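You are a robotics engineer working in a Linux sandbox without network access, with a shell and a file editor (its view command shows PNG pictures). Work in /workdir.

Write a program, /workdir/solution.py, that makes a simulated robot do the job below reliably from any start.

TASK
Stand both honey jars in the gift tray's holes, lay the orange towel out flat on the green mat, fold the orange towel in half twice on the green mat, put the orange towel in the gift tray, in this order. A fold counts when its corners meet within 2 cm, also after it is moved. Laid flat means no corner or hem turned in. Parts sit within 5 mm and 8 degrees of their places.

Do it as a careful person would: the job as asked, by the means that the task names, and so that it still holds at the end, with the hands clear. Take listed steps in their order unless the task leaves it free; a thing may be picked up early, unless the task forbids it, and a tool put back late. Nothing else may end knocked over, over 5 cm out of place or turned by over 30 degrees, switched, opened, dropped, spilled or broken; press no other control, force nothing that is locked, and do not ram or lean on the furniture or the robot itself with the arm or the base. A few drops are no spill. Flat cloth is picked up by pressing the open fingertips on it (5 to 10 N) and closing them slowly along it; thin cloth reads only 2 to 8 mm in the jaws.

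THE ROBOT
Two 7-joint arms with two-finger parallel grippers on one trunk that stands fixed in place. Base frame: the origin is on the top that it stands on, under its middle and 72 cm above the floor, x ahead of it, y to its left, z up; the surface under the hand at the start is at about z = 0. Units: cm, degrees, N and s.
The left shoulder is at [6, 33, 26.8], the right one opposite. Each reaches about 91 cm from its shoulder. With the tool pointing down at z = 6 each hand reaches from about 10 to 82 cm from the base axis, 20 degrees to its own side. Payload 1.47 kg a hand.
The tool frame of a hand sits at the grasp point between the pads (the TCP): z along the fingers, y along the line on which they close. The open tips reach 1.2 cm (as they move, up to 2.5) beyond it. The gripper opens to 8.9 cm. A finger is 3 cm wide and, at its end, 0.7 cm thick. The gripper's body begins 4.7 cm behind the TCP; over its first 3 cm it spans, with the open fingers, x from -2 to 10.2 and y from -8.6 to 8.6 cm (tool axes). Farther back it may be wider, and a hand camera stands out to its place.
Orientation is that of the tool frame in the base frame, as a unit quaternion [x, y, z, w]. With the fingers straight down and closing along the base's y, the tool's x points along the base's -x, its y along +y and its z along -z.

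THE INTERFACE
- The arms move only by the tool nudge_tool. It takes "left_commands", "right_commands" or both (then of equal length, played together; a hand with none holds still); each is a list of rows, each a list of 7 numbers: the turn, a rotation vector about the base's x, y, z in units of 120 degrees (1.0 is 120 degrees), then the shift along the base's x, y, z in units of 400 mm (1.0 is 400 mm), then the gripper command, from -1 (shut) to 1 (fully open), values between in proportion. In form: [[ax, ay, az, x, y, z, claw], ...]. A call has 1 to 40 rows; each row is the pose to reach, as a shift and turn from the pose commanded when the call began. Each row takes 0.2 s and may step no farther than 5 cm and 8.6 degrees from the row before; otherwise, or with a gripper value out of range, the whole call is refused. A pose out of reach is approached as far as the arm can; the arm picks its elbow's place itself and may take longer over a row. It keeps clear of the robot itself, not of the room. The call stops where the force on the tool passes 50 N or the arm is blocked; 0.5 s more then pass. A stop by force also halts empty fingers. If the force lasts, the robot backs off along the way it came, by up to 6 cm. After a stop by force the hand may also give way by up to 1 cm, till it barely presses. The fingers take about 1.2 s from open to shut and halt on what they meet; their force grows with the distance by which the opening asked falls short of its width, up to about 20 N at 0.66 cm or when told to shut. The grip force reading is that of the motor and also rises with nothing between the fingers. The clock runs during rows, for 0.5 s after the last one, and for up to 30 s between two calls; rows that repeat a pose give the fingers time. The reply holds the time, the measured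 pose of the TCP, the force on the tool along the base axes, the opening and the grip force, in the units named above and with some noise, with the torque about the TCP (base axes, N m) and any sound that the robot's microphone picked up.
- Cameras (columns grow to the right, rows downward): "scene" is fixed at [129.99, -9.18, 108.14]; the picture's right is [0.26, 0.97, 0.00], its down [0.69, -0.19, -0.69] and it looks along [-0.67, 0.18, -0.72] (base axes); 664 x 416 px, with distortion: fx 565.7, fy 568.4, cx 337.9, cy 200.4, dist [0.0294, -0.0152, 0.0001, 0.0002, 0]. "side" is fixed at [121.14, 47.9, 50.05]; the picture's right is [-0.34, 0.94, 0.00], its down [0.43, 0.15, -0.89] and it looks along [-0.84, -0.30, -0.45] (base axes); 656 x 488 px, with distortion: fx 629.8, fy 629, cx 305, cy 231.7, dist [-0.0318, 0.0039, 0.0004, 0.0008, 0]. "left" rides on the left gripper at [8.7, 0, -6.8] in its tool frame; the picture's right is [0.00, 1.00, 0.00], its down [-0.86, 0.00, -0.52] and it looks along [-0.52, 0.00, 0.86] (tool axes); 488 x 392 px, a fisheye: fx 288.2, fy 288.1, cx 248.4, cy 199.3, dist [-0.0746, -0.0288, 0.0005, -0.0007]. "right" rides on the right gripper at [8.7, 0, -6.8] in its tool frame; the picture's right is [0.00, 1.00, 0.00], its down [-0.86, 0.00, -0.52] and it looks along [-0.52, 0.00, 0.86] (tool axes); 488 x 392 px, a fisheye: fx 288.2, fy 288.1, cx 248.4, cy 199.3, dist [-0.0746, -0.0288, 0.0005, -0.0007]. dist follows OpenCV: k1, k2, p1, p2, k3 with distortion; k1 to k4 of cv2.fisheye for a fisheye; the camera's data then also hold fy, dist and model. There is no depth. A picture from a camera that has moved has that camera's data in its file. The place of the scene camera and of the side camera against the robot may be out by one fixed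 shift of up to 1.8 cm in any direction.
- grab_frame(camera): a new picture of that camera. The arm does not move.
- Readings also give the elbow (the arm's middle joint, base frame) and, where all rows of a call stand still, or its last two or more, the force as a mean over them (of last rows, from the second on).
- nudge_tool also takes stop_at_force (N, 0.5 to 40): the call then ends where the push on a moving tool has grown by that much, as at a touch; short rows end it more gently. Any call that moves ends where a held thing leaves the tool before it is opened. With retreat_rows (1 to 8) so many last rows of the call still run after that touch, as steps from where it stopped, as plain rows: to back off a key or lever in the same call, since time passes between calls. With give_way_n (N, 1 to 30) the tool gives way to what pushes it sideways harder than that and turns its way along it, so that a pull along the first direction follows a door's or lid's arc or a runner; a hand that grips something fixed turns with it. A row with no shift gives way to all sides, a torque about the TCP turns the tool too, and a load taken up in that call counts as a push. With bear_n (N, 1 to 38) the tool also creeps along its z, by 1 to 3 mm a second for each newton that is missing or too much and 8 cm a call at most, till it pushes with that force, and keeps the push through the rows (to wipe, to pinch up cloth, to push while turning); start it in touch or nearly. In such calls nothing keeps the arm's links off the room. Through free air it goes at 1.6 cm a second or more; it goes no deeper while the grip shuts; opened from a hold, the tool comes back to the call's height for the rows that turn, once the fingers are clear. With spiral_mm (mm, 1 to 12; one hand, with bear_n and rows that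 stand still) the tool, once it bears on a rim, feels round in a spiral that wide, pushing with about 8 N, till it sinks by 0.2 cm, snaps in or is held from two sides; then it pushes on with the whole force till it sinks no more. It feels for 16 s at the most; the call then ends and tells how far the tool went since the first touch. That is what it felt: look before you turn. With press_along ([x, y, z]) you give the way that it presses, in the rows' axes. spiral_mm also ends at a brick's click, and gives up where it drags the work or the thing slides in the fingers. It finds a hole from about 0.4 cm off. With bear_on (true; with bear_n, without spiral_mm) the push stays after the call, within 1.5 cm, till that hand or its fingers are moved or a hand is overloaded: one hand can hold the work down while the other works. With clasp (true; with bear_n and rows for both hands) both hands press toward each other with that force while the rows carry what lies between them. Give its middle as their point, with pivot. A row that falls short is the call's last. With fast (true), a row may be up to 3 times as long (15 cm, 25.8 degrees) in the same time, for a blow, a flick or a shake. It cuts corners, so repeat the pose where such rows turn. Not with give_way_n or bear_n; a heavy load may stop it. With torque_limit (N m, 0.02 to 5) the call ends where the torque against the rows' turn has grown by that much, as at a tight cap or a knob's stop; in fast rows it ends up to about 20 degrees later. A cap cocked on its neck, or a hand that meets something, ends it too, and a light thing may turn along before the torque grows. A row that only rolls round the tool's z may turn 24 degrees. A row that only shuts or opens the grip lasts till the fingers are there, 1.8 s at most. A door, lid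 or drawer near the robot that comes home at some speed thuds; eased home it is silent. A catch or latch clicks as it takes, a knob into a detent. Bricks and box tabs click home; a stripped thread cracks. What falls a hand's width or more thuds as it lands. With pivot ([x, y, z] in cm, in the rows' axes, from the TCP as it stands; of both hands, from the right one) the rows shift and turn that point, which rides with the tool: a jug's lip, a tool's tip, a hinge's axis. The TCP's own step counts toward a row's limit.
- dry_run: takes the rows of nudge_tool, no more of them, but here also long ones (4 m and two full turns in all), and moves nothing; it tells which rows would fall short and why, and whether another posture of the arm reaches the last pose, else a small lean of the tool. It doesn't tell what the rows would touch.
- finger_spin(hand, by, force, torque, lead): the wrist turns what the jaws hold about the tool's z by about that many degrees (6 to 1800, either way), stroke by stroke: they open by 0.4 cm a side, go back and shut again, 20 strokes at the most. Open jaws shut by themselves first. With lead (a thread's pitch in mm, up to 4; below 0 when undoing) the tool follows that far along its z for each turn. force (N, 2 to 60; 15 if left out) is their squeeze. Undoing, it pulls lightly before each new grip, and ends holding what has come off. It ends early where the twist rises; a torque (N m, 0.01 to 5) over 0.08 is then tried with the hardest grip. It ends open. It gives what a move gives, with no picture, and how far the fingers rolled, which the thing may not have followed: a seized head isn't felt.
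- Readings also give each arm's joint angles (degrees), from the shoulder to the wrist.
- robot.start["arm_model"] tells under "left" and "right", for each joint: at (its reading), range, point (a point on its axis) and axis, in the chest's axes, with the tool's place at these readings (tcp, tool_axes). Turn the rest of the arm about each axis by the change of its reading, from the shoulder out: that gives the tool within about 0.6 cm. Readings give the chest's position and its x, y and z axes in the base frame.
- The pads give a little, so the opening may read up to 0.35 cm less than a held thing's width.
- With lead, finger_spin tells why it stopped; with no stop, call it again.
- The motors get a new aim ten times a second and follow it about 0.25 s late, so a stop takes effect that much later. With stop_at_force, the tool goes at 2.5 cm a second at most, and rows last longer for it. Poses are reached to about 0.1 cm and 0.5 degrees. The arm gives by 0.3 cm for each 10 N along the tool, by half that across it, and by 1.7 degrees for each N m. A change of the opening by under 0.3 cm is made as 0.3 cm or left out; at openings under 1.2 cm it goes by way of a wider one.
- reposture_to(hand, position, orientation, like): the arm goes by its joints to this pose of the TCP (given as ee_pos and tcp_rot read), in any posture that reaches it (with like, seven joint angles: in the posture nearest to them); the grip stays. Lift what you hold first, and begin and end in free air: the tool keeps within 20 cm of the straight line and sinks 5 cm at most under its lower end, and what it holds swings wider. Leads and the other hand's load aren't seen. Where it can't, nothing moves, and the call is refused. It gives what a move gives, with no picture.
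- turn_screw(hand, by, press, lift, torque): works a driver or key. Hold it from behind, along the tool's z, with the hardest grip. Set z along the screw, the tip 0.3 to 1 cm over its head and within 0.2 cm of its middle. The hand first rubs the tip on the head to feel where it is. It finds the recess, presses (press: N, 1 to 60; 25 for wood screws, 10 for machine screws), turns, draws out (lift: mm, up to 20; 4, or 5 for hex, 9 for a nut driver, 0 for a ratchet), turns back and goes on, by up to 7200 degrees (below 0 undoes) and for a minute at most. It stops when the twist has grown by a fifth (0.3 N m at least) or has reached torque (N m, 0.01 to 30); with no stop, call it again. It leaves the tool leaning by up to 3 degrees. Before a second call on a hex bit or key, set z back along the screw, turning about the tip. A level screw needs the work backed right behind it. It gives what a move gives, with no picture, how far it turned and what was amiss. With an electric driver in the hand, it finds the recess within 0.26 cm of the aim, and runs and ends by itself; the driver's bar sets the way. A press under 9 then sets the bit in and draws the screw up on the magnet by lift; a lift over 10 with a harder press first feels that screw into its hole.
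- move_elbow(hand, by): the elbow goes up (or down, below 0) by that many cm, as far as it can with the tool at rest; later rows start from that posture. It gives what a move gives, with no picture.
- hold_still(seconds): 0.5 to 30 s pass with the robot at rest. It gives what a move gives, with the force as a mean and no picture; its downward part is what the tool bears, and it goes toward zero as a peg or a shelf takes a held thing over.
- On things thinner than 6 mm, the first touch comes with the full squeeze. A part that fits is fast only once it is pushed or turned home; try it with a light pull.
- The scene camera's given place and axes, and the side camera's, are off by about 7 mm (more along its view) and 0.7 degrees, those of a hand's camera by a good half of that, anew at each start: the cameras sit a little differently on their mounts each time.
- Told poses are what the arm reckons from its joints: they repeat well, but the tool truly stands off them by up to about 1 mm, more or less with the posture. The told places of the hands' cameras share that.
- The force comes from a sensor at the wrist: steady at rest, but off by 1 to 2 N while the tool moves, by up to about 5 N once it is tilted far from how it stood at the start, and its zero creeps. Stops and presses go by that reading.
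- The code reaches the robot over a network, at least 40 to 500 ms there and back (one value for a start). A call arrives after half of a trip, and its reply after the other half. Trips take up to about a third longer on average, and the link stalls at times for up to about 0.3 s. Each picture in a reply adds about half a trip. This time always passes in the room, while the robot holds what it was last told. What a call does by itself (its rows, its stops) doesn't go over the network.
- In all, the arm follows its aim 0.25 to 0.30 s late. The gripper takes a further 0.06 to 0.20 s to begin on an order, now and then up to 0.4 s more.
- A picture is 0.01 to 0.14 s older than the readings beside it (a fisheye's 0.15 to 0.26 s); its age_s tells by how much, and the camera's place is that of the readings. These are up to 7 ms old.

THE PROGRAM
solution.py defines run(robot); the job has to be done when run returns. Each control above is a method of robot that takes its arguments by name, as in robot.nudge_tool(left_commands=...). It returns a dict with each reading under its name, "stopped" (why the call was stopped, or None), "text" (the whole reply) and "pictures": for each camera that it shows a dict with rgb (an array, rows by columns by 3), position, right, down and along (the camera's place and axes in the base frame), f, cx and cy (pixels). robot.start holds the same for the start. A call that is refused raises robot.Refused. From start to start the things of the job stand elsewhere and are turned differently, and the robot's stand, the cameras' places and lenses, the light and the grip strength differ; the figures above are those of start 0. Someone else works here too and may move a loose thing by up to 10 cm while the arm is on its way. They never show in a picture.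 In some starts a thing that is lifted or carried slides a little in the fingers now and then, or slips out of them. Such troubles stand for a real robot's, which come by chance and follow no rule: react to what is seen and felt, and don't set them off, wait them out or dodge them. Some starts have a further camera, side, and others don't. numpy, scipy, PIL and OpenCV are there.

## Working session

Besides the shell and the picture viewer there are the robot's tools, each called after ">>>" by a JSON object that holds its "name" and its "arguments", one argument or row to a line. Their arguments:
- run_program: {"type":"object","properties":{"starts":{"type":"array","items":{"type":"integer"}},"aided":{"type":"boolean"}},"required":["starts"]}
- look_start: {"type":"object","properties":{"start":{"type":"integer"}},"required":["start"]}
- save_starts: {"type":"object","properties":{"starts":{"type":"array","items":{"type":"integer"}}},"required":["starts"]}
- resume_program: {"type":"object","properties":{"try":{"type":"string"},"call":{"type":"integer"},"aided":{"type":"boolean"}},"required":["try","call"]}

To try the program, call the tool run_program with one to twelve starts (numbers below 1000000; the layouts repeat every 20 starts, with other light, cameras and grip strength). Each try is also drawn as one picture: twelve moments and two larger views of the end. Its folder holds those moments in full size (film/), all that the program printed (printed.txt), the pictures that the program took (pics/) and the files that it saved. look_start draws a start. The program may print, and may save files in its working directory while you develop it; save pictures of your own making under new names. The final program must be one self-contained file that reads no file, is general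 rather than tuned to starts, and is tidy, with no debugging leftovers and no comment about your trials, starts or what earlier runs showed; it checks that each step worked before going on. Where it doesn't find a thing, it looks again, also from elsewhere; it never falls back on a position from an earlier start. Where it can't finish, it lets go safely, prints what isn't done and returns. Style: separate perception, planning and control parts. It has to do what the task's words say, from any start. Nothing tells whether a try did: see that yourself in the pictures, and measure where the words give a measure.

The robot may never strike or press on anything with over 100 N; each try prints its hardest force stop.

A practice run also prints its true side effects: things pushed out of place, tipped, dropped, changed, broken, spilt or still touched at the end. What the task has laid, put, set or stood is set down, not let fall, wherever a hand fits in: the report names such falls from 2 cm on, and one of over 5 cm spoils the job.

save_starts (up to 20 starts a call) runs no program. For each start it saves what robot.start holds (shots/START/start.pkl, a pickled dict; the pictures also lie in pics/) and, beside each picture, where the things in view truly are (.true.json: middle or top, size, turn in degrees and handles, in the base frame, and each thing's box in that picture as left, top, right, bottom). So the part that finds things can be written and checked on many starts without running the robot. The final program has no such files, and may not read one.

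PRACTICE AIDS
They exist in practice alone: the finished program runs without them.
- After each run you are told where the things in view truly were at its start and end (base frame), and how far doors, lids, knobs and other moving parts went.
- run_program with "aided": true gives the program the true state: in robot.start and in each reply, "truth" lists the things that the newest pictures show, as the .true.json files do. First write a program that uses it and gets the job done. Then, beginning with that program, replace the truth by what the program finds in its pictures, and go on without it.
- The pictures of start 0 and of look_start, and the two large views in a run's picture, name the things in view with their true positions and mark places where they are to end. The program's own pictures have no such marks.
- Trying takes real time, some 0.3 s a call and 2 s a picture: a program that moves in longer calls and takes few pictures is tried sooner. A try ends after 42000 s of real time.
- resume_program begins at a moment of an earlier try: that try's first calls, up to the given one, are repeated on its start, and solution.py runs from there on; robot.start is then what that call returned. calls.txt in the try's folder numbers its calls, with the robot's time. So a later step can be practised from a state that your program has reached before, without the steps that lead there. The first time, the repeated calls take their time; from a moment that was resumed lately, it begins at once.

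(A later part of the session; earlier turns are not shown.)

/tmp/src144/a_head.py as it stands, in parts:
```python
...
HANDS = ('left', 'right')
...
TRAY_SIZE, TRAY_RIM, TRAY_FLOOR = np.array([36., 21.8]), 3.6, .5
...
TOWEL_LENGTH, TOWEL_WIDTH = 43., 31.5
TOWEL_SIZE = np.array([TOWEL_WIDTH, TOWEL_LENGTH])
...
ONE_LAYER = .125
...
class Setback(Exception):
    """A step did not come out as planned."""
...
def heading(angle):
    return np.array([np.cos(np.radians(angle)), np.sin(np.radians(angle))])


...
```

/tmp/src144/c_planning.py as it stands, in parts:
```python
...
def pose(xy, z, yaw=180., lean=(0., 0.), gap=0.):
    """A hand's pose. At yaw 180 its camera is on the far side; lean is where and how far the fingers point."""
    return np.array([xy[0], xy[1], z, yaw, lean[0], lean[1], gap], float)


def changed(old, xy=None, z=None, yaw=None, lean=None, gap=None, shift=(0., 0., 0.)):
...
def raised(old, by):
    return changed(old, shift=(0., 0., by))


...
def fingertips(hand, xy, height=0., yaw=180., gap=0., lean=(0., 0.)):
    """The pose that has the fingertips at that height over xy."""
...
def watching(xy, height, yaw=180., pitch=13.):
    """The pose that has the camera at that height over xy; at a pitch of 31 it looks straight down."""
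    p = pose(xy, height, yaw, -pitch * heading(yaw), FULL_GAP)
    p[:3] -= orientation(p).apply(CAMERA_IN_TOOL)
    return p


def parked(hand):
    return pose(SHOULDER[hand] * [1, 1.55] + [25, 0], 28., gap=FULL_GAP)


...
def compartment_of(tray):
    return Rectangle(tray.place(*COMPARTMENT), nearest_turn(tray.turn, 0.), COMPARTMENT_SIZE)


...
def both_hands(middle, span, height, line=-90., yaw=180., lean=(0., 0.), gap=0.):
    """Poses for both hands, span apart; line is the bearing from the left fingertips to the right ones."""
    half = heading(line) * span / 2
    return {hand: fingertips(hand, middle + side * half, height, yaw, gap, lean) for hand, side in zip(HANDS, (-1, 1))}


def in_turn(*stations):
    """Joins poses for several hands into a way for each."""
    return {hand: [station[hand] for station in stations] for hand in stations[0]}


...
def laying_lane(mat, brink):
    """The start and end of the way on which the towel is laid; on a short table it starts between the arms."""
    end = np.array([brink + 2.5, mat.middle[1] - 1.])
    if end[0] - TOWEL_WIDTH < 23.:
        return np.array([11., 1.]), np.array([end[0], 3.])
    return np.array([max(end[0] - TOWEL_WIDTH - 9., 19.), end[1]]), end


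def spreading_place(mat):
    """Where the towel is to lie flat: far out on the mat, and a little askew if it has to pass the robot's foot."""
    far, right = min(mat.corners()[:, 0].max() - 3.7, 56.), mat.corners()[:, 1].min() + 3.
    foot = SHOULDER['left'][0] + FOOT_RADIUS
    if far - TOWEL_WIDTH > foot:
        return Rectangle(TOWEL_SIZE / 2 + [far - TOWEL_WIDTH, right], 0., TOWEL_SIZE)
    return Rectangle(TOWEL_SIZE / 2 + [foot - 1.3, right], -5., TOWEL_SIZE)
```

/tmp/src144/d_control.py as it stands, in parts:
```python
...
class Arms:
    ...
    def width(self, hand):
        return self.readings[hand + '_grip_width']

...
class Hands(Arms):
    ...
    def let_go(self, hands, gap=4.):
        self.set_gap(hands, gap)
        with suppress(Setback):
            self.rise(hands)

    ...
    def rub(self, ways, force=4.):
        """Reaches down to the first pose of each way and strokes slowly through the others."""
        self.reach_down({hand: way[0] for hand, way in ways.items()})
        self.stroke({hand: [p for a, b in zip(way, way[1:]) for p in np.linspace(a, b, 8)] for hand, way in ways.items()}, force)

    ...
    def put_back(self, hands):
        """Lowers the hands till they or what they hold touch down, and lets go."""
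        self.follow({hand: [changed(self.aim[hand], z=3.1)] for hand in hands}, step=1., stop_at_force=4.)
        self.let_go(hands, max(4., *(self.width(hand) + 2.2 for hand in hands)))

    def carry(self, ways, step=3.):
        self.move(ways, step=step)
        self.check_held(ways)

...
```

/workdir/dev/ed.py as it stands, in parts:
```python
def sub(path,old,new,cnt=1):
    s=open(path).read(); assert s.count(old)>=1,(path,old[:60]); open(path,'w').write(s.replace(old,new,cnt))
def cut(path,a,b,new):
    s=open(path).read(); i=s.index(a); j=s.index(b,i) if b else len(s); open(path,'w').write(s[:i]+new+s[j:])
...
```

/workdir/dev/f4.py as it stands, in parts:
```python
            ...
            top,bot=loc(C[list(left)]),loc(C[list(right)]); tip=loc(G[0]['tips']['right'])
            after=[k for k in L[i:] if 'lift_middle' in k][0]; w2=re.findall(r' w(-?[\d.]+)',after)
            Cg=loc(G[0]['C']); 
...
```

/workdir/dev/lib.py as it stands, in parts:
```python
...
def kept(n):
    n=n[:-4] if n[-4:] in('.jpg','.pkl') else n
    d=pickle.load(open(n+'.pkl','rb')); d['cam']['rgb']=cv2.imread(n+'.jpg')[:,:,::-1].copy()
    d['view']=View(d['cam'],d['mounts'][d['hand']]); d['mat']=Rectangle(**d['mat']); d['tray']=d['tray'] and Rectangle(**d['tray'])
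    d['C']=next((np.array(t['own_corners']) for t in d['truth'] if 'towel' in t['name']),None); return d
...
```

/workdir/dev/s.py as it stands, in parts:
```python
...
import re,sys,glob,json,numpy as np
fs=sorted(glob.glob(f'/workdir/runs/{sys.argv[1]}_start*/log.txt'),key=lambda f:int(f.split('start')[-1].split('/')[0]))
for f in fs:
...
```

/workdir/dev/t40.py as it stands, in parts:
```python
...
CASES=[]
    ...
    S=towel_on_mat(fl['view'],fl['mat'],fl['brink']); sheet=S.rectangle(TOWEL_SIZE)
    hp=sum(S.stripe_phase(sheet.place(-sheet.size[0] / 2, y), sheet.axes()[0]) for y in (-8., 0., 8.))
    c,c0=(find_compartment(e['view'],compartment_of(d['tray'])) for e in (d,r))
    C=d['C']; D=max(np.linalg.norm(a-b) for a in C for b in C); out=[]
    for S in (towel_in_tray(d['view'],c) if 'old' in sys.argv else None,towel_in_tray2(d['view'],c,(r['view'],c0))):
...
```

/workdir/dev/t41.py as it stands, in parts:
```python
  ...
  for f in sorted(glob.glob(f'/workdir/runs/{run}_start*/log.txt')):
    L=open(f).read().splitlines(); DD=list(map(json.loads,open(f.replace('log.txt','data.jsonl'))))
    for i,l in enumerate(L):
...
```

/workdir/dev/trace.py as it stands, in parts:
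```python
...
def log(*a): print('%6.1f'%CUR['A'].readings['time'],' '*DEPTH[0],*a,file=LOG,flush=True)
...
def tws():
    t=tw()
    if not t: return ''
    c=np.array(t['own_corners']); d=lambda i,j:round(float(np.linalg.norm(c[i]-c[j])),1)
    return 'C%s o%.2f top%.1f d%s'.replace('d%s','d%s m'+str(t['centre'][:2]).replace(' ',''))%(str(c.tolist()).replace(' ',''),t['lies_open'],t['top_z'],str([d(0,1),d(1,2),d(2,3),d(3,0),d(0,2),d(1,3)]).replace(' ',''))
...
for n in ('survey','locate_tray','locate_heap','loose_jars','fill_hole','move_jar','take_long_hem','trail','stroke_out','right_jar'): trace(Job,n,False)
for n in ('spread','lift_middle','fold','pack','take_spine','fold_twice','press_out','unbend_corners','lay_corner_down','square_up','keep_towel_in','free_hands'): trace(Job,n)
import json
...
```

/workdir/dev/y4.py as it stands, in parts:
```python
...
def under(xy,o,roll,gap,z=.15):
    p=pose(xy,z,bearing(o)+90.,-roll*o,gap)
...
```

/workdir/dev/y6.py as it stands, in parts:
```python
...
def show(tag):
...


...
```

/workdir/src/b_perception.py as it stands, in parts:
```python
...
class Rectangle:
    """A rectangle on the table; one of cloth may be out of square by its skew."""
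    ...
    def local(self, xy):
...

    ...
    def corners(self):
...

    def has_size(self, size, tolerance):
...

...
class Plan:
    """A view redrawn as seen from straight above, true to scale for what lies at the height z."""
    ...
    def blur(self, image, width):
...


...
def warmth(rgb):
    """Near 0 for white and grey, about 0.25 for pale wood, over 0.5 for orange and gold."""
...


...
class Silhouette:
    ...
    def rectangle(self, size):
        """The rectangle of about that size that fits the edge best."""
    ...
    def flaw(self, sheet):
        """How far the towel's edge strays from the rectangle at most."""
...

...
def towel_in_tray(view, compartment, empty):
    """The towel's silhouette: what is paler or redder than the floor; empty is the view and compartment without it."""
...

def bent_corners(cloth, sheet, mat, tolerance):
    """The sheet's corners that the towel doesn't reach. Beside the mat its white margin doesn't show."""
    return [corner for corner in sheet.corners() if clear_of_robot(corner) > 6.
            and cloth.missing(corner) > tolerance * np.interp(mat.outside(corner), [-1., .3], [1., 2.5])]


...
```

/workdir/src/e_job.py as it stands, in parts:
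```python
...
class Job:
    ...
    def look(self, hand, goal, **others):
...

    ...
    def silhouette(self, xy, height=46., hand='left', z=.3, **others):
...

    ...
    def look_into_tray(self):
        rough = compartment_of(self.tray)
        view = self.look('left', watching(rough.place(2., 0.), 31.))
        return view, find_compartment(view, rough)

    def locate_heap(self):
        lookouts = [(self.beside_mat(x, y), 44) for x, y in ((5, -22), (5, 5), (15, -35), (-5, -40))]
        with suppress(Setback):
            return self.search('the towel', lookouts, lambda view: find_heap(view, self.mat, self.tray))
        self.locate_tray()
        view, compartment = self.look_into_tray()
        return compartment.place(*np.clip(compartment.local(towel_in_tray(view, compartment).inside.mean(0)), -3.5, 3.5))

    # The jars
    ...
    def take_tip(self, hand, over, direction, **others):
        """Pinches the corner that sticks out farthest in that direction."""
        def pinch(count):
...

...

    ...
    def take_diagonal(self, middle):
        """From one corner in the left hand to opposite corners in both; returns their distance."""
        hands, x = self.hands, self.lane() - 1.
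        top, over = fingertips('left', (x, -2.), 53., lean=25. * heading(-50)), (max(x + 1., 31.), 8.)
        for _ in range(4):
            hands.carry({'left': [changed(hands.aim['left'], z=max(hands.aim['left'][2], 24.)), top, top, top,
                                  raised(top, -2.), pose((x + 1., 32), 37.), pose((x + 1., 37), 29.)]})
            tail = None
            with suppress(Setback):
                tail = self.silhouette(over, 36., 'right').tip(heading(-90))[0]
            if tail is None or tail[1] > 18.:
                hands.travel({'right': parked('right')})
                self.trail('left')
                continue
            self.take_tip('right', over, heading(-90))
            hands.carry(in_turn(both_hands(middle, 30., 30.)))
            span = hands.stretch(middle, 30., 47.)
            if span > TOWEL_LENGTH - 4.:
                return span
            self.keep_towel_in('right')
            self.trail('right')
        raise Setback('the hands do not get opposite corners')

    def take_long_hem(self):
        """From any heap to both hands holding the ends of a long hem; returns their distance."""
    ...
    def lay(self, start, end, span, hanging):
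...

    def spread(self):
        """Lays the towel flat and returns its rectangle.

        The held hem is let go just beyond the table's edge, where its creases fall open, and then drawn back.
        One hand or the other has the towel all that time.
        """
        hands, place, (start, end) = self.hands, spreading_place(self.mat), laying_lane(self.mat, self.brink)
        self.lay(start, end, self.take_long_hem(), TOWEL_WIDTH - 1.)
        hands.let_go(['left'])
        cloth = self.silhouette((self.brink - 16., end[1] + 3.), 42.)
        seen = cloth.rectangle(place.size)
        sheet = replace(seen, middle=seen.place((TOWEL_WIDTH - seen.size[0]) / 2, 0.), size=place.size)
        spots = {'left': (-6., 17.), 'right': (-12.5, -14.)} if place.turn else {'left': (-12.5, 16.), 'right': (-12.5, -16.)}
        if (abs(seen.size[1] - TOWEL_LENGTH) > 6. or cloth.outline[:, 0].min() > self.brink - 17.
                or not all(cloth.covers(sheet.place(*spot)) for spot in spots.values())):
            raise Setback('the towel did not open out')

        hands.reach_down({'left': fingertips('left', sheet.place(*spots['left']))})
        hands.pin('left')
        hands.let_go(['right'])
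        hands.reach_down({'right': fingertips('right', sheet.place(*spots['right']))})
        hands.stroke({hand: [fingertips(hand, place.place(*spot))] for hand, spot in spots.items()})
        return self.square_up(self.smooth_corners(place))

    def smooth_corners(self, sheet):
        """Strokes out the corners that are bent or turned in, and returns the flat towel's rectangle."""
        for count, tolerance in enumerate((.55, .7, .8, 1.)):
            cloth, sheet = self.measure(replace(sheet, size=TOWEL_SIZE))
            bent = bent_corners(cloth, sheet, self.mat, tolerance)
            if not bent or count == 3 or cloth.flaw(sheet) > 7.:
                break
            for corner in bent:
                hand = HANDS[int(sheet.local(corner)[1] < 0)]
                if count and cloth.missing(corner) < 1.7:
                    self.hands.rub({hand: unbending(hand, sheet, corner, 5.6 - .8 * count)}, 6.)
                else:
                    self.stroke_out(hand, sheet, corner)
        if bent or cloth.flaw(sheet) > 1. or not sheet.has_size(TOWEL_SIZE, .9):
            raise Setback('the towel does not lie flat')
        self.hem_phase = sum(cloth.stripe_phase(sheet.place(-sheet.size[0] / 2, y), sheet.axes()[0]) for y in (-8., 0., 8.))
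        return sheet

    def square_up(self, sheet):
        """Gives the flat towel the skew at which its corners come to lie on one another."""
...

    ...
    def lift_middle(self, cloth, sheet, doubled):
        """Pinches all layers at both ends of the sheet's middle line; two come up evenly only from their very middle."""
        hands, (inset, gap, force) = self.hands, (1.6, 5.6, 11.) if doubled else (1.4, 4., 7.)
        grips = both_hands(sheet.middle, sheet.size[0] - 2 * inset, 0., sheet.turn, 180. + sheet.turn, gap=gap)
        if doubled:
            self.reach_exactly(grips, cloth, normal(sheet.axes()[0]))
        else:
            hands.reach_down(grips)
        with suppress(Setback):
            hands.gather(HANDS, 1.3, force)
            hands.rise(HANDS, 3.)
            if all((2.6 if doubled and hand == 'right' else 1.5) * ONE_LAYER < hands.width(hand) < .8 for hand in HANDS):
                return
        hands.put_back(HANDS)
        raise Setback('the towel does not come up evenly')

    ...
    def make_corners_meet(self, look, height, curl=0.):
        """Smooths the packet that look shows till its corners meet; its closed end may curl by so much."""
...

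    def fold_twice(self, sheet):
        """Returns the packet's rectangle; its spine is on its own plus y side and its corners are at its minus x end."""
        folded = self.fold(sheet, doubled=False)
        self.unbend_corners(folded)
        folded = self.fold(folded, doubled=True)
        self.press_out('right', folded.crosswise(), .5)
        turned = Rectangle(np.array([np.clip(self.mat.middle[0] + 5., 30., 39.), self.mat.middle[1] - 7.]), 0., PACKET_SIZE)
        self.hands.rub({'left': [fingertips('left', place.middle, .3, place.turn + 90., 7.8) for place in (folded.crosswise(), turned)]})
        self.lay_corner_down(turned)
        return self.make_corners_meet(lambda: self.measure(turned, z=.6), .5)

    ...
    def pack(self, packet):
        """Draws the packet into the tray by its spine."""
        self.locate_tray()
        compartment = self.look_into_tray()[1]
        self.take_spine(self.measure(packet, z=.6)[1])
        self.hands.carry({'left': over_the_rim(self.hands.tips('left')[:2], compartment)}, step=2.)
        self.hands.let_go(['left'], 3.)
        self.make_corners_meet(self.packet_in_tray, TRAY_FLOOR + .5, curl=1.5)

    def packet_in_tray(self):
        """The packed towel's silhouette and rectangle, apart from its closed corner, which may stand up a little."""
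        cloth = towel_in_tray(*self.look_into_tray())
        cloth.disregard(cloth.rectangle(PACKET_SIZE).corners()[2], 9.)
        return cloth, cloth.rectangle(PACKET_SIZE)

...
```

```bash
cd /workdir; awk '$1>1128 && $1<1200' runs/144_start242/log.txt | cut -c1-330; grep -h "stop:" runs/144_start*/log.txt | cut -c1-200 | head -20
```

```text
1130.4   rectangle R([40.   2.2] -1.1 [31.1 40.7] 0.5)
1130.4  !! spread the towel does not lie flat l[33.1,2.1,37.4] w8.87 r[31.0,-51.2,28.0] w8.87 C[[26.8,-19.5,0.9],[53.9,-20.4,1.7],[55.2,22.3,0.1],[25.1,23.0,0.6]] o0.94 top2.0 d[27.1,42.7,30.1,42.5,50.5,52.1] m[39.8,1.3]
1134.3   let_go  l[33.1,2.3,43.4] w5.99 r[31.0,-51.1,34.1] w5.96 C[[26.8,-19.5,0.9],[53.9,-20.4,1.7],[55.2,22.3,0.1],[25.1,23.0,0.6]] o0.94 top2.0 d[27.1,42.7,30.1,42.5,50.5,52.1] m[39.8,1.3]
1138.7   reposture left [  5 -41 -31 138 -20  79 -15]
1140.2   reposture right [ 11 -43 -35 137 -24  81 -12]
1141.8  keep_towel_in  l[31.0,51.2,28.0] w8.87 r[31.0,-51.1,28.0] w8.84 C[[26.8,-19.5,0.9],[53.9,-20.4,1.7],[55.2,22.3,0.1],[25.1,23.0,0.6]] o0.94 top2.0 d[27.1,42.7,30.1,42.5,50.5,52.1] m[39.8,1.3]
1141.8  note |
1145.4    locate_heap [38.7 -5. ]
1151.1    tip [ 54.3 -21.1] [-0.6  0.8] l[31.8,-5.0,27.4] w8.87 r[31.0,-51.1,28.0] w8.84 C[[26.8,-19.5,0.9],[53.9,-20.4,1.7],[55.2,22.3,0.1],[25.1,23.0,0.6]] o0.94 top2.0 d[27.1,42.7,30.1,42.5,50.5,52.1] m[39.8,1.3]
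1172.1    gather  l[52.8,-19.1,4.1] w0.20 r[31.0,-51.1,28.0] w8.84 C[[27.9,-20.2,0.4],[52.9,-19.0,4.8],[56.3,21.0,0.1],[25.6,21.8,0.6]] o0.93 top4.8 d[25.4,40.4,30.7,42.1,50.0,49.3] m[40.6,0.1]
1174.3       stop: fell short l[52.8,-19.1,18.5] w0.20 r[31.0,-51.1,28.0] w8.84 goal [ 36.  37.  29. 180.   0.   0.   0.] [ 44  66  22  22 -20  94  88]
1174.3   !! take_long_hem fell short l[52.8,-19.1,18.5] w0.20 r[31.0,-51.1,28.0] w8.84 C[[31.1,-25.9,0.1],[52.9,-19.0,19.2],[59.4,16.7,0.1],[28.5,16.3,0.5]] o0.84 top19.2 d[29.8,41.0,30.9,42.3,51.1,46.8] m[43.8,-4.2]
1177.5   let_go  l[52.8,-19.1,18.5] w0.20 r[31.0,-51.2,34.1] w5.96 C[[31.1,-25.9,0.1],[52.9,-19.0,19.2],[59.4,16.7,0.1],[28.5,16.3,0.5]] o0.84 top19.2 d[29.8,41.0,30.9,42.3,51.1,46.8] m[43.8,-4.2]
1179.9  keep_towel_in  l[52.8,-19.1,18.5] w0.20 r[31.0,-51.1,28.0] w8.84 C[[31.1,-25.9,0.1],[52.9,-19.0,19.2],[59.4,16.7,0.1],[28.5,16.3,0.5]] o0.84 top19.2 d[29.8,41.0,30.9,42.3,51.1,46.8] m[43.8,-4.2]
1179.9  note |
1181.1       stop: fell short l[52.6,-18.9,19.4] w0.20 r[31.0,-51.1,28.0] w8.84 goal [ 36.  37.  29. 180.   0.   0.   0.] [ 44  65  22  24 -19  94  88]
1181.1   !! take_long_hem fell short l[52.6,-18.9,19.4] w0.20 r[31.0,-51.1,28.0] w8.84 C[[31.5,-26.1,0.1],[52.7,-18.8,20.1],[59.4,16.7,0.1],[28.5,16.3,0.5]] o0.84 top20.1 d[30.0,41.3,30.9,42.5,51.1,46.9] m[43.8,-4.2]
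1186.3    let_go  l[52.6,-18.9,19.4] w0.20 r[31.0,-51.1,34.1] w5.96 C[[31.6,-26.1,0.1],[52.7,-18.8,20.1],[59.4,16.7,0.1],[28.5,16.3,0.5]] o0.84 top20.1 d[30.0,41.3,30.9,42.5,51.0,46.9] m[43.8,-4.2]
1188.7   keep_towel_in  l[52.6,-18.9,19.4] w0.20 r[31.0,-51.2,27.9] w8.84 C[[31.6,-26.1,0.1],[52.7,-18.8,20.1],[59.4,16.7,0.1],[28.5,16.3,0.5]] o0.84 top20.1 d[30.0,41.3,30.9,42.5,51.0,46.9] m[43.8,-4.2]
 187.2        stop: stopped in row 3 (left hand): it sank and bears again, or is held from two sides; the commanded pose is now th l[29.6,35.8,6.8] w5.17 r[31.0,-51.2,28.0] w8.87 goal [ 29.9  35.9   8
1174.3       stop: fell short l[52.8,-19.1,18.5] w0.20 r[31.0,-51.1,28.0] w8.84 goal [ 36.  37.  29. 180.   0.   0.   0.] [ 44  66  22  22 -20  94  88]
1181.1       stop: fell short l[52.6,-18.9,19.4] w0.20 r[31.0,-51.1,28.0] w8.84 goal [ 36.  37.  29. 180.   0.   0.   0.] [ 44  65  22  24 -19  94  88]
  85.7       stop: stopped in row 9 (left hand): the held thing left the tool; the commanded pose is now the measured one l[36.3,30.5,11.9] w2.88 r[31.0,-51.1,28.0] w8.88 goal [ 29.9  36.   11.8 187.2
 218.0       stop: stopped in row 5 (left hand): the held thing left the tool; the commanded pose is now the measured one l[40.8,7.5,12.0] w1.92 r[31.0,-51.2,28.0] w8.88 goal [ 29.9  36.1  11.8 187.4 
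  60.9       stop: stopped in row 5 (left hand): the held thing left the tool; the commanded pose is now the measured one l[34.6,36.3,11.9] w2.32 r[31.0,-51.2,28.0] w8.88 goal [ 25.   55.   11.8 229.2
 542.1        stop: stopped in row 3 (right hand): the held thing left the tool; the commanded pose is now the measured one l[31.0,51.1,28.0] w8.88 r[43.2,-9.3,7.0] w7.45 goal [43.2 -9.2  8.  90.2 -0.
```

```bash
cd /workdir; python3 - <<'E'
exec(open('dev/ed.py').read())
sub(E,"""        view = self.look('left', watching(rough.place(2., 0.), 31.))""","""        view = self.look('left', watching(rough.place(2., 0.), 31.), right=parked('right'))""")
sub(E,"""        view, compartment = self.look_into_tray()
        return compartment.place(*np.clip(compartment.local(towel_in_tray(view, compartment).inside.mean(0)), -3.5, 3.5))
""","""        return heap_in_tray(*self.look_into_tray())
""")
sub(B,"def bent_corners(",'''def heap_in_tray(view, compartment):
    """A place near the compartment's middle where the towel's stripes show."""
    plan = Plan(view, compartment.middle, 7., TRAY_FLOOR + 1.)
    warm = warmth(plan.blur(plan.rgb, .2))
    striped = plan.blur(np.abs(warm - plan.blur(warm, 2.)), 2.) * (np.abs(plan.xy - compartment.middle).max(-1) < 3.)
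    if striped.max() < .05:
        raise Setback('the towel is nowhere to be seen')
    return plan.xy[striped > .7 * striped.max()].mean(0)


def bent_corners(''')
sub(E,"""        compartment = self.look_into_tray()[1]
""","""        _, compartment = empty = self.look_into_tray()
""")
sub(E,"self.make_corners_meet(self.packet_in_tray, ","self.make_corners_meet(lambda: self.packet_in_tray(empty), ")
sub(E,"def packet_in_tray(self):","def packet_in_tray(self, empty):")
sub(E,"towel_in_tray(*self.look_into_tray())\n        cloth.dis","towel_in_tray(*self.look_into_tray(), empty)\n        cloth.dis")
sub(E,"""            hands.carry({'left': [changed(hands.aim['left'], z=max(hands.aim['left'][2], 24.)), top, top, top,
                                  raised(top, -2.), pose((x + 1., 32), 37.), pose((x + 1., 37), 29.)]})
""","""            held = hands.aim['left']
            hands.carry({'left': [changed(held, xy=.75 * held[:2] + .25 * top[:2], z=max(held[2], 24.)), top, top, top,
                                  raised(top, -2.), pose((x + 1., 32), 37.), pose((x + 1., 37), 29.)]})
""")
sub(E,"""        hands.put_back(HANDS)
        raise Setback('the towel does not come up evenly')""","""        hands.put_back(['left'] if hands.width('right') < 2.6 * ONE_LAYER else HANDS)
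        raise Setback('the towel does not come up evenly')""")
cut(E,"    def spread(self):","        hands.let_go(['left'])\n        cloth = self.silhouette((self.brink - 16.",'''    def take_near_hem(self, sheet):
        """From the spread towel to both hands holding the ends of its near hem; returns their distance."""
        place = regripping_place(sheet, self.brink)
        self.hands.rub({hand: [fingertips(hand, each.place(4., y)) for each in (sheet, place)] for hand, y in zip(HANDS, (15., -17.))})
        for hand, side in zip(HANDS, (1, -1)):
            self.take_tip(hand, (31., place.middle[1] + 12. * side), heading(180. - 30. * side))
        span = self.hands.span() - .3
        self.hands.carry(in_turn(both_hands(np.array([28., place.middle[1]]), span, 34.)))
        return span

    def lay_out(self, span):
        """Lays the towel down from its held hem and returns where.

        The hem is let go just beyond the table's edge, where its creases fall open, and then drawn back.
        One hand or the other has the towel all that time.
        """
        hands, place, (start, end) = self.hands, spreading_place(self.mat), laying_lane(self.mat, self.brink)
        self.lay(start, end, span, TOWEL_WIDTH - 1.)
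''')
sub(E,"""        return self.square_up(self.smooth_corners(place))
""",'''        return place

    def spread(self):
        """Lays the towel flat and returns its rectangle. Turning it over brings on top what is tucked under."""
        sheet = None
        for _ in range(4):
            sheet, flat = self.smooth_corners(self.lay_out(self.take_near_hem(sheet) if sheet else self.take_long_hem()))
            if flat:
                return self.square_up(sheet)
        raise Setback('the towel does not lie flat')
''')
sub(E,'''and returns the flat towel's rectangle."""''','''and returns the towel's rectangle and whether it is flat."""''')
sub(E,"""        if bent or cloth.flaw(sheet) > 1. or not sheet.has_size(TOWEL_SIZE, .9):
            raise Setback('the towel does not lie flat')
""","")
sub(E,"""for y in (-8., 0., 8.))
        return sheet
""","""for y in (-8., 0., 8.))
        return sheet, not bent and cloth.flaw(sheet) < 1. and sheet.has_size(TOWEL_SIZE, .9)
""")
open(C,'a').write('''

def regripping_place(sheet, brink):
    """Where the spread towel has to lie for both hands to reach its near corners."""
    near = min(brink - 24.5, 27.)
    return Rectangle(np.array([near + TOWEL_WIDTH / 2, min(sheet.middle[1], 12. if near > 26. else 0.)]), 0., TOWEL_SIZE)
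''')
E
tail -22 src/c_planning.py
cat > dev/x5.py <<'E'
LIMIT=520
_recover=Job.recover
def recover(s,**k):
    if s.hands.readings['time']>LIMIT: raise Setback('dev limit')
    CUR['cycle']=CUR.get('cycle',0)+1; _recover(s,**k); log('note |')
Job.recover=recover
_sc=Job.smooth_corners
def sc(s,p):
    sheet,flat=_sc(s,p); CUR['k']=CUR.get('k',0)+1; t=s.hands.readings['time']
    if t>800: raise Setback('dev limit')
    return sheet,flat and (CUR['k']>2 or t>560)
Job.smooth_corners=sc
def pk(s,p): log('pack  skipped',tws())
Job.pack=pk
E
sed -i "s/for n in ('spread','lift_middle',/for n in ('spread','take_near_hem','smooth_corners','lift_middle',/" dev/trace.py; cat dev/sp.py; dev/build.sh dev/trace.py dev/x5.py
```

```text
def laying_lane(mat, brink):
    """The start and end of the way on which the towel is laid; on a short table it starts between the arms."""
    end = np.array([brink + 2.5, mat.middle[1] - 1.])
    if end[0] - TOWEL_WIDTH < 23.:
        return np.array([11., 1.]), np.array([end[0], 3.])
    return np.array([max(end[0] - TOWEL_WIDTH - 9., 19.), end[1]]), end


def spreading_place(mat):
    """Where the towel is to lie flat: far out on the mat, and a little askew if it has to pass the robot's foot."""
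    far, right = min(mat.corners()[:, 0].max() - 3.7, 56.), mat.corners()[:, 1].min() + 3.
    foot = SHOULDER['left'][0] + FOOT_RADIUS
    if far - TOWEL_WIDTH > foot:
        return Rectangle(TOWEL_SIZE / 2 + [far - TOWEL_WIDTH, right], 0., TOWEL_SIZE)
    return Rectangle(TOWEL_SIZE / 2 + [foot - 1.3, right], -5., TOWEL_SIZE)


def regripping_place(sheet, brink):
    """Where the spread towel has to lie for both hands to reach its near corners."""
    near = min(brink - 24.5, 27.)
    return Rectangle(np.array([near + TOWEL_WIDTH / 2, min(sheet.middle[1], 12. if near > 26. else 0.)]), 0., TOWEL_SIZE)
"""sp.py RUN.. : one line per cycle, spreading part only"""
import subprocess,sys,re
for run in sys.argv[1:]:
    for l in subprocess.run(['python3','dev/s.py',run],capture_output=True,text=True).stdout.splitlines():
        m=re.match(r'(\d+):',l)
        if m: s=m.group(1)
        l=re.split(r' sq-?\d',l)[0]+(' OK' if 'SPREAD' in l else '')
        l=re.sub(r'^.*?(?= t\d+| w\d+)','',l,count=1); l=re.sub(r' t\d+| R[lr]| keep|stop\(.*?\)@\d+|\[3\d\.\dx|END.*','',l); l=re.sub(r'@\d+\]',']',l)
        l=l.replace('!!gather:the fingers are empty','E').replace('!!spread:does not lie flat','NF').replace('!!take_long_hem:hold a long hem','NH').replace('!!spread:did not open out','NO')
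        l=re.sub(r'E@\d+','E',l); print(s,re.sub(r' +',' ',re.sub(r' w[\d/]+','',l)))
```

```bash
cd /workdir; python3 - <<'E'
s=open('dev/t40.py').read()
exec(s[:s.index('ims=[]')])
o=[]
for run,s,u,ref,p,sp in CASES[::2]:
    r=[]
    for e in (kept(p),kept(ref)):
        c=compartment_of(e['tray']); plan=Plan(e['view'],c.middle,7.,1.5); warm=warmth(plan.blur(plan.rgb,.2))
        r.append((plan.blur(np.abs(warm - plan.blur(warm, 2.)), 2.) * (np.abs(plan.xy - c.middle).max(-1) < 3.)).max())
    o.append(r)
o=np.array(o); print(o.min(0),o.max(0))
E
```

```text
[0.2  0.01] [0.28 0.02]
```

>>> {"name": "run_program", "arguments": {
  "starts": [260,261,262,263,267,269,271,276,277,279],
  "aided": true
}}

```text
start 260: the program ran to its end; ended at 936 s after 361 calls; force stops 0; side effects: none; picture: runs/145_start260/film.png
truly, at the start (base frame, cm): little honey jar middle [42.1, 20.3, 3.8], turned 66.0 degrees; little honey jar middle [42.7, 30.6, 3.8], turned 115.0 degrees; orange towel middle [49.5, -22.0, 2.1], its own corners [[38.7, -31.2, 0.6], [40.2, -22.8, 0.1], [61.4, -16.7, 0.7], [45.2, -26.2, 5.6]], 20% lying open; green mat top [40.0, 10.5, 0.0], turned 90.0 degrees; gift tray top [47.5, 48.0, 0.5], turned 90.0 degrees; gift tray middle [44.0, 48.0, 1.8], turned 90.0 degrees
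truly, at the end (base frame, cm): little honey jar middle [29.8, 41.1, 4.3], turned 117.0 degrees; little honey jar middle [29.9, 55.0, 4.3], turned -153.0 degrees; orange towel middle [39.1, 2.4, 0.4], its own corners [[28.0, -5.4, 0.8], [30.2, -5.9, 0.1], [29.8, -6.2, 0.5], [29.3, -6.2, 0.9]], 26% lying open; green mat top [40.0, 10.5, 0.0], turned 90.0 degrees; gift tray top [47.5, 48.1, 0.5], turned 90.0 degrees; gift tray middle [44.0, 48.1, 1.8], turned 90.0 degrees

start 261: the program ran to its end; ended at 894 s after 336 calls; force stops 0; side effects: none; picture: runs/145_start261/film.png
truly, at the start (base frame, cm): little honey jar middle [32.7, 19.0, 3.8], turned 65.0 degrees; little honey jar middle [39.1, 28.3, 3.8], turned 114.0 degrees; orange towel middle [44.5, -22.0, 2.1], its own corners [[33.7, -31.2, 0.6], [35.3, -22.8, 0.1], [56.4, -16.7, 0.7], [40.3, -26.1, 5.6]], 20% lying open; green mat top [35.0, 10.5, 0.0], turned 90.0 degrees; gift tray top [42.4, 48.0, 0.5], turned 90.0 degrees; gift tray middle [39.0, 48.0, 1.8], turned 90.0 degrees
truly, at the end (base frame, cm): little honey jar middle [25.0, 41.0, 4.3], turned 115.0 degrees; little honey jar middle [24.9, 55.0, 4.3], turned 156.0 degrees; orange towel middle [41.3, -0.9, 1.0], its own corners [[44.8, -11.2, 0.3], [44.5, -10.7, 0.2], [43.6, -10.8, 0.1], [43.3, -12.3, 0.8]], 16% lying open; green mat top [35.0, 10.5, 0.0], turned 90.0 degrees; gift tray top [42.5, 48.0, 0.5], turned 90.0 degrees; gift tray middle [39.0, 48.0, 1.8], turned 90.0 degrees
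Starting the towel anew, because stopped in row 19 (left hand): the held thing left the tool; the commanded pose is now the measured one
Starting the towel anew, because fell short
Not done, because dev limit: lay the towel flat, fold it twice and put it in the tray

start 262: the program ran to its end; ended at 875 s after 330 calls; force stops 0; side effects: none; picture: runs/145_start262/film.png
truly, at the start (base frame, cm): little honey jar middle [45.1, 14.2, 3.8], turned 58.0 degrees; little honey jar middle [41.0, 26.5, 3.8], turned 93.0 degrees; orange towel middle [49.5, -27.0, 2.1], its own corners [[38.7, -36.2, 0.6], [40.2, -27.8, 0.1], [61.4, -21.7, 0.7], [45.2, -31.2, 5.6]], 20% lying open; green mat top [40.0, 5.5, 0.0], turned 90.0 degrees; gift tray top [47.5, 43.0, 0.5], turned 90.0 degrees; gift tray middle [44.0, 43.0, 1.8], turned 90.0 degrees
truly, at the end (base frame, cm): little honey jar middle [29.9, 36.0, 4.3], turned 91.0 degrees; little honey jar middle [29.9, 50.1, 4.3], turned 138.0 degrees; orange towel middle [30.3, -2.8, 1.4], its own corners [[34.5, -5.4, 1.7], [35.4, -6.4, 3.8], [33.7, -14.5, 1.9], [31.3, 10.7, 0.4]], 25% lying open; green mat top [40.0, 5.5, 0.0], turned 90.0 degrees; gift tray top [47.5, 43.0, 0.5], turned 90.0 degrees; gift tray middle [44.0, 43.0, 1.8], turned 90.0 degrees
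Starting the towel anew, because the towel is out of shape
Starting the towel anew, because the fingers are empty
Starting the towel anew, because the towel does not come up evenly
Not done, because dev limit: lay the towel flat, fold it twice and put it in the tray

start 263: the program ran to its end; ended at 760 s after 264 calls; force stops 0; side effects: none; picture: runs/145_start263/film.png
truly, at the start (base frame, cm): little honey jar middle [41.7, 14.4, 3.8], turned 93.0 degrees; little honey jar middle [40.9, 25.3, 3.8], turned 125.0 degrees; orange towel middle [49.5, -27.0, 2.1], its own corners [[38.7, -36.2, 0.6], [40.2, -27.8, 0.1], [61.4, -21.7, 0.7], [45.2, -31.2, 5.6]], 20% lying open; green mat top [40.0, 5.5, 0.0], turned 90.0 degrees; gift tray top [47.5, 43.0, 0.5], turned 90.0 degrees; gift tray middle [44.0, 43.0, 1.8], turned 90.0 degrees
truly, at the end (base frame, cm): little honey jar middle [29.9, 50.1, 4.3], turned 171.0 degrees; little honey jar middle [29.9, 36.0, 4.3], turned 144.0 degrees; orange towel middle [41.3, -1.6, 1.1], its own corners [[44.4, -11.5, 0.1], [43.9, -12.3, 0.2], [45.1, -12.7, 0.1], [41.8, -12.0, 0.1]], 14% lying open; green mat top [40.0, 5.5, 0.0], turned 90.0 degrees; gift tray top [47.5, 43.0, 0.5], turned 90.0 degrees; gift tray middle [44.0, 43.0, 1.8], turned 90.0 degrees
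Starting the towel anew, because the hands do not hold a long hem
Starting the towel anew, because fell short
Not done, because dev limit: lay the towel flat, fold it twice and put it in the tray

start 267: the program ran to its end; ended at 1016 s after 352 calls; force stops 0; side effects: none; picture: runs/145_start267/film.png
truly, at the start (base frame, cm): little honey jar middle [20.7, 20.6, 3.8], turned 114.0 degrees; little honey jar middle [23.7, 31.7, 3.8], turned 69.0 degrees; orange towel middle [29.5, -17.0, 2.1], its own corners [[18.7, -26.2, 0.6], [20.3, -17.8, 0.1], [41.4, -11.7, 0.7], [25.2, -21.2, 5.6]], 20% lying open; green mat top [20.0, 15.5, 0.0], turned 90.0 degrees; gift tray top [27.5, 53.0, 0.5], turned 90.0 degrees; gift tray middle [24.0, 53.0, 1.8], turned 90.0 degrees
truly, at the end (base frame, cm): little honey jar middle [9.9, 60.0, 4.3], turned -125.0 degrees; little honey jar middle [9.9, 46.0, 4.3], turned 132.0 degrees; orange towel middle [30.1, 6.9, 0.3], its own corners [[20.9, -1.7, 0.1], [20.3, -1.4, 0.8], [20.9, -2.4, 0.8], [20.9, -2.2, 0.3]], 27% lying open; green mat top [20.0, 15.5, 0.0], turned 90.0 degrees; gift tray top [27.5, 53.0, 0.5], turned 90.0 degrees; gift tray middle [24.0, 53.0, 1.8], turned 90.0 degrees

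start 269: the program ran to its end; ended at 792 s after 283 calls; force stops 0; side effects: none; picture: runs/145_start269/film.png
truly, at the start (base frame, cm): little honey jar middle [31.9, 21.9, 3.8], turned 71.0 degrees; little honey jar middle [35.3, 31.7, 3.8], turned 54.0 degrees; orange towel middle [39.5, -17.0, 2.1], its own corners [[28.7, -26.2, 0.6], [30.3, -17.8, 0.1], [51.4, -11.7, 0.7], [35.3, -21.1, 5.6]], 20% lying open; green mat top [30.0, 15.5, 0.0], turned 90.0 degrees; gift tray top [37.4, 53.0, 0.5], turned 90.0 degrees; gift tray middle [34.0, 53.0, 1.8], turned 90.0 degrees
truly, at the end (base frame, cm): little honey jar middle [19.5, 59.8, 4.3], turned 157.0 degrees; little honey jar middle [19.7, 45.7, 4.3], turned 70.0 degrees; orange towel middle [31.5, 8.8, 1.1], its own corners [[35.1, 12.6, 0.3], [33.1, 9.5, 2.7], [17.2, 3.9, 0.2], [36.6, 3.8, 0.1]], 24% lying open; green mat top [30.0, 15.5, 0.0], turned 90.0 degrees; gift tray top [37.3, 52.8, 0.5], turned 90.0 degrees; gift tray middle [33.9, 52.8, 1.8], turned 90.0 degrees
Starting the towel anew, because the fingers are empty
Starting the towel anew, because stopped in row 11 (right hand): the held thing left the tool; the commanded pose is now the measured one
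Starting the towel anew, because stopped in row 9 (right hand): the held thing left the tool; the commanded pose is now the measured one
Not done, because dev limit: lay the towel flat, fold it twice and put it in the tray

start 271: the program ran to its end; ended at 745 s after 284 calls; force stops 0; side effects: none; picture: runs/145_start271/film.png
truly, at the start (base frame, cm): little honey jar middle [34.2, 24.0, 3.8], turned 64.0 degrees; little honey jar middle [38.9, 32.5, 3.8], turned 115.0 degrees; orange towel middle [44.5, -17.0, 2.1], its own corners [[33.7, -26.2, 0.6], [35.3, -17.8, 0.1], [56.4, -11.7, 0.7], [40.2, -21.2, 5.6]], 20% lying open; green mat top [35.0, 15.5, 0.0], turned 90.0 degrees; gift tray top [42.5, 53.0, 0.5], turned 90.0 degrees; gift tray middle [39.0, 53.0, 1.8], turned 90.0 degrees
truly, at the end (base frame, cm): little honey jar middle [24.8, 46.0, 4.3], turned 116.0 degrees; little honey jar middle [25.0, 60.1, 4.3], turned -148.0 degrees; orange towel middle [44.0, 8.3, 0.5], its own corners [[53.5, -5.3, 0.7], [55.4, 19.5, 0.2], [54.7, 21.0, 0.3], [53.7, -4.9, 0.4]], 42% lying open; green mat top [35.0, 15.5, 0.0], turned 90.0 degrees; gift tray top [42.5, 53.0, 0.5], turned 90.0 degrees; gift tray middle [39.0, 53.0, 1.8], turned 90.0 degrees
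Starting the towel anew, because the towel does not come up evenly
Not done, because dev limit: lay the towel flat, fold it twice and put it in the tray

start 276: the program ran to its end; ended at 704 s after 259 calls; force stops 0; side effects: none; picture: runs/145_start276/film.png
truly, at the start (base frame, cm): little honey jar middle [20.8, 20.2, 3.8], turned 124.0 degrees; little honey jar middle [23.8, 37.1, 3.8], turned 96.0 degrees; orange towel middle [29.5, -17.0, 2.1], its own corners [[18.7, -26.2, 0.6], [20.3, -17.8, 0.1], [41.4, -11.7, 0.7], [25.2, -21.2, 5.6]], 20% lying open; green mat top [20.0, 15.5, 0.0], turned 90.0 degrees; gift tray top [27.5, 53.0, 0.5], turned 90.0 degrees; gift tray middle [24.0, 53.0, 1.8], turned 90.0 degrees
truly, at the end (base frame, cm): little honey jar middle [9.9, 60.1, 4.3], turned -108.0 degrees; little honey jar middle [9.8, 46.0, 4.3], turned 155.0 degrees; orange towel middle [24.1, 4.1, 0.9], its own corners [[32.0, 7.5, 1.7], [22.7, 8.9, 1.2], [9.6, -8.3, 0.1], [40.6, -3.0, 0.1]], 36% lying open; green mat top [20.0, 15.5, 0.0], turned 90.0 degrees; gift tray top [27.5, 53.0, 0.5], turned 90.0 degrees; gift tray middle [24.0, 53.0, 1.8], turned 90.0 degrees
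Starting the towel anew, because stopped in row 7 (right hand): the held thing left the tool; the commanded pose is now the measured one
Starting the towel anew, because stopped in row 6 (right hand): the held thing left the tool; the commanded pose is now the measured one
Not done, because dev limit: lay the towel flat, fold it twice and put it in the tray

start 277: the program ran to its end; ended at 550 s after 194 calls; force stops 1, the hardest at 60 N; side effects: none; picture: runs/145_start277/film.png
truly, at the start (base frame, cm): little honey jar middle [18.4, 22.1, 3.8], turned 60.0 degrees; little honey jar middle [24.8, 31.5, 3.8], turned 77.0 degrees; orange towel middle [29.5, -17.0, 2.1], its own corners [[18.7, -26.2, 0.6], [20.3, -17.8, 0.1], [41.4, -11.7, 0.7], [25.2, -21.2, 5.6]], 20% lying open; green mat top [20.0, 15.5, 0.0], turned 90.0 degrees; gift tray top [27.5, 53.0, 0.5], turned 90.0 degrees; gift tray middle [24.0, 53.0, 1.8], turned 90.0 degrees
truly, at the end (base frame, cm): little honey jar middle [10.0, 60.1, 4.3], turned -178.0 degrees; little honey jar middle [9.8, 45.9, 4.3], turned 155.0 degrees; orange towel middle [23.3, 7.6, 1.6], its own corners [[23.5, 10.4, 0.1], [25.4, 7.7, 2.8], [31.3, 1.6, 0.5], [13.5, 0.3, 0.2]], 19% lying open; green mat top [20.0, 15.5, 0.0], turned 90.0 degrees; gift tray top [27.5, 53.0, 0.5], turned 90.0 degrees; gift tray middle [24.0, 53.0, 1.8], turned 90.0 degrees
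Starting the towel anew, because stopped in row 7 (right hand): the held thing left the tool; the commanded pose is now the measured one
Not done, because dev limit: lay the towel flat, fold it twice and put it in the tray

start 279: the program ran to its end; ended at 548 s after 202 calls; force stops 0; side effects: none; picture: runs/145_start279/film.png
truly, at the start (base frame, cm): little honey jar middle [30.3, 20.6, 3.8], turned 126.0 degrees; little honey jar middle [28.6, 34.8, 3.8], turned 96.0 degrees; orange towel middle [39.5, -17.0, 2.1], its own corners [[28.7, -26.2, 0.6], [30.3, -17.8, 0.1], [51.4, -11.7, 0.7], [35.2, -21.2, 5.6]], 20% lying open; green mat top [30.0, 15.5, 0.0], turned 90.0 degrees; gift tray top [37.5, 53.0, 0.5], turned 90.0 degrees; gift tray middle [34.0, 53.0, 1.8], turned 90.0 degrees
truly, at the end (base frame, cm): little honey jar middle [19.8, 60.1, 4.3], turned -144.0 degrees; little honey jar middle [19.8, 46.0, 4.3], turned 135.0 degrees; orange towel middle [31.0, 6.6, 1.2], its own corners [[20.9, 13.7, 2.1], [34.8, 13.9, 1.7], [43.2, 2.5, 0.1], [32.7, 4.2, 2.1]], 23% lying open; green mat top [30.0, 15.5, 0.0], turned 90.0 degrees; gift tray top [37.5, 53.0, 0.5], turned 90.0 degrees; gift tray middle [34.0, 53.0, 1.8], turned 90.0 degrees
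Starting the towel anew, because stopped in row 9 (left hand): the held thing left the tool; the commanded pose is now the measured one
Not done, because dev limit: lay the towel flat, fold it twice and put it in the tray
```

```bash
cd /workdir; cat > dev/dg.py <<'E'
"""dg.py RUN [starts] : one line per start"""
import sys,re,glob,json,numpy as np
for f in sorted(glob.glob(f'/workdir/runs/{sys.argv[1]}_start*/log.txt')):
    s=f.split('start')[1].split('/')[0]
    if sys.argv[2:] and s not in sys.argv[2:]: continue
    out=[s]; DD=[json.loads(l) for l in open(f.replace('log.txt','data.jsonl'))]
    for l in open(f):
        w=l.split()
        if len(w)<2: continue
        ws='/'.join(x[1:4] for x in re.findall(r' w(-?[\d.]+)',l))
        if w[1]=='trail': out.append('tr')
        elif w[1]=='stretch': out.append('S%.0f'%float(w[2]))
        elif w[1]=='take_near_hem': out.append('FLIP%.0f(%s)'%(float(w[2]),ws))
        elif w[1]=='stroke_out': out.append('i')
        elif w[1]=='smooth_corners':
            d=[d for d in DD if d['tag']=='rect' and d['t']<=float(w[0])+.1][-1]
            out.append('[%s f%.1f m%s]@%s'%('FLAT' if ' True ' in l else 'NF %.0fx%.0f'%tuple(d['R'][3:5]),d['flaw'],','.join('%.1f'%m for m in d['miss']),w[0][:-2]))
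        elif w[1] in('fold','fold_twice','pack'): out.append(w[1].upper())
        elif w[1]=='!!': out.append('E' if w[2]=='gather' else '!!%s:%s@%s'%(w[2],re.sub(r'stopped in row \d+ |;.*','',' '.join(w[3:]).split(' l[')[0])[-42:],w[0][:-2]))
        elif w[1]=='note': out.append('\n   ')
    print(*out)
E
python3 dev/dg.py 145; grep -h "force" runs/145_start277/log.txt | cut -c1-400
```

```text
260 !!move_jar:(left hand): the held thing left the tool@92 tr S47 S35 [FLAT f0.4 m0.3,0.2,0.3,0.3]@346 E FLIP37(.20/.29) i [FLAT f0.5 m0.1,0.5,0.6,0.4]@499 E E FLIP35(.33/.24) i [FLAT f0.6 m0.5,0.0,0.5,0.5]@669 FOLD FOLD FOLD_TWICE PACK
261 tr !!take_long_hem:(left hand): the held thing left the tool@164 
    tr S47 S35 i i [FLAT f0.4 m0.0,0.2,0.4,0.2]@405 FLIP38(.27/.45) i [NF 31x41 f1.9 m0.2,0.3,0.6,0.4]@522 FLIP39(.24/.15) i [NF 29x43 f2.5 m0.6,0.3,0.3,0.2]@642 FLIP37(.39/.24) i [FLAT f0.4 m0.3,0.1,0.0,0.5]@759 FOLD !!fold:fell short@867
262 tr S47 S40 i [FLAT f0.4 m0.1,0.2,0.5,0.3]@314 FLIP38(.44/.22) i i !!smooth_corners:the towel is out of shape@450 
    !!take_long_hem:the fingers are empty@494 
    tr S44 S35 i i [FLAT f0.4 m0.6,0.3,0.1,0.2]@725 FOLD !!lift_middle:the towel does not come up evenly@848
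263 tr S47 S28 !!take_long_hem:the hands do not hold a long hem@277 
    S47 S38 i i [FLAT f0.5 m0.6,0.2,0.3,0.4]@476 FLIP39(.25/.20) i [FLAT f0.3 m0.1,0.5,0.2,0.3]@609 FOLD !!fold:fell short@728
267 tr S47 S40 i i [FLAT f0.5 m0.2,0.3,1.3,0.4]@375 E FLIP34(.36/.17) i i i [NF 31x42 f1.6 m0.2,0.1,2.0,0.0]@588 E FLIP34(.24/.29) i [FLAT f0.6 m0.3,1.5,1.3,0.6]@749 FOLD FOLD FOLD_TWICE PACK
269 tr S47 !!take_long_hem:the fingers are empty@231 
    S47 S40 i i i [FLAT f0.4 m0.0,0.1,0.4,0.2]@429 !!take_near_hem:(right hand): the held thing left the tool@490 
    S47 S36 i i [NF 31x43 f1.0 m0.5,0.3,0.2,1.0]@704 !!take_near_hem:(right hand): the held thing left the tool@765
271 !!take_jar:the jar is not in the fingers@59 tr S46 S34 i [FLAT f0.5 m0.5,0.2,0.2,0.2]@375 FLIP38(.40/.29) i [FLAT f0.3 m0.1,0.1,0.1,0.3]@498 E FLIP37(.25/.25) [FLAT f0.5 m0.4,0.5,0.4,0.5]@629 FOLD !!lift_middle:the towel does not come up evenly@733
276 tr S47 S38 i i [FLAT f0.7 m0.4,0.2,1.1,0.7]@342 E E !!take_near_hem:(right hand): the held thing left the tool@456 
    S47 S39 i [NF 31x43 f1.4 m0.2,0.4,1.1,1.8]@617 !!take_near_hem:(right hand): the held thing left the tool@676
277 tr E S47 S36 i i [NF 31x43 f2.8 m0.5,0.2,1.2,3.8]@388 E E FLIP29(.24/.48) !!spread:(right hand): the held thing left the tool@521
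279 tr S47 S38 i [FLAT f0.5 m0.3,0.2,0.2,0.3]@328 E FLIP37(.29/.24) [FLAT f0.4 m0.1,0.0,0.2,0.4]@459 !!take_near_hem:(left hand): the held thing left the tool@521
 482.8        stop: stopped in row 1 (right hand): the force on the tool passed its limit at 60 N (the readings are from after the l[22.9,16.1,4.5] w0.28 r[23.0,-14.1,2.7] w0.28 goal [ 23.1 -14.    2.9 138.3   4.1   4.6   0. ] [ 37 -16  17 177  18  14  78]
```

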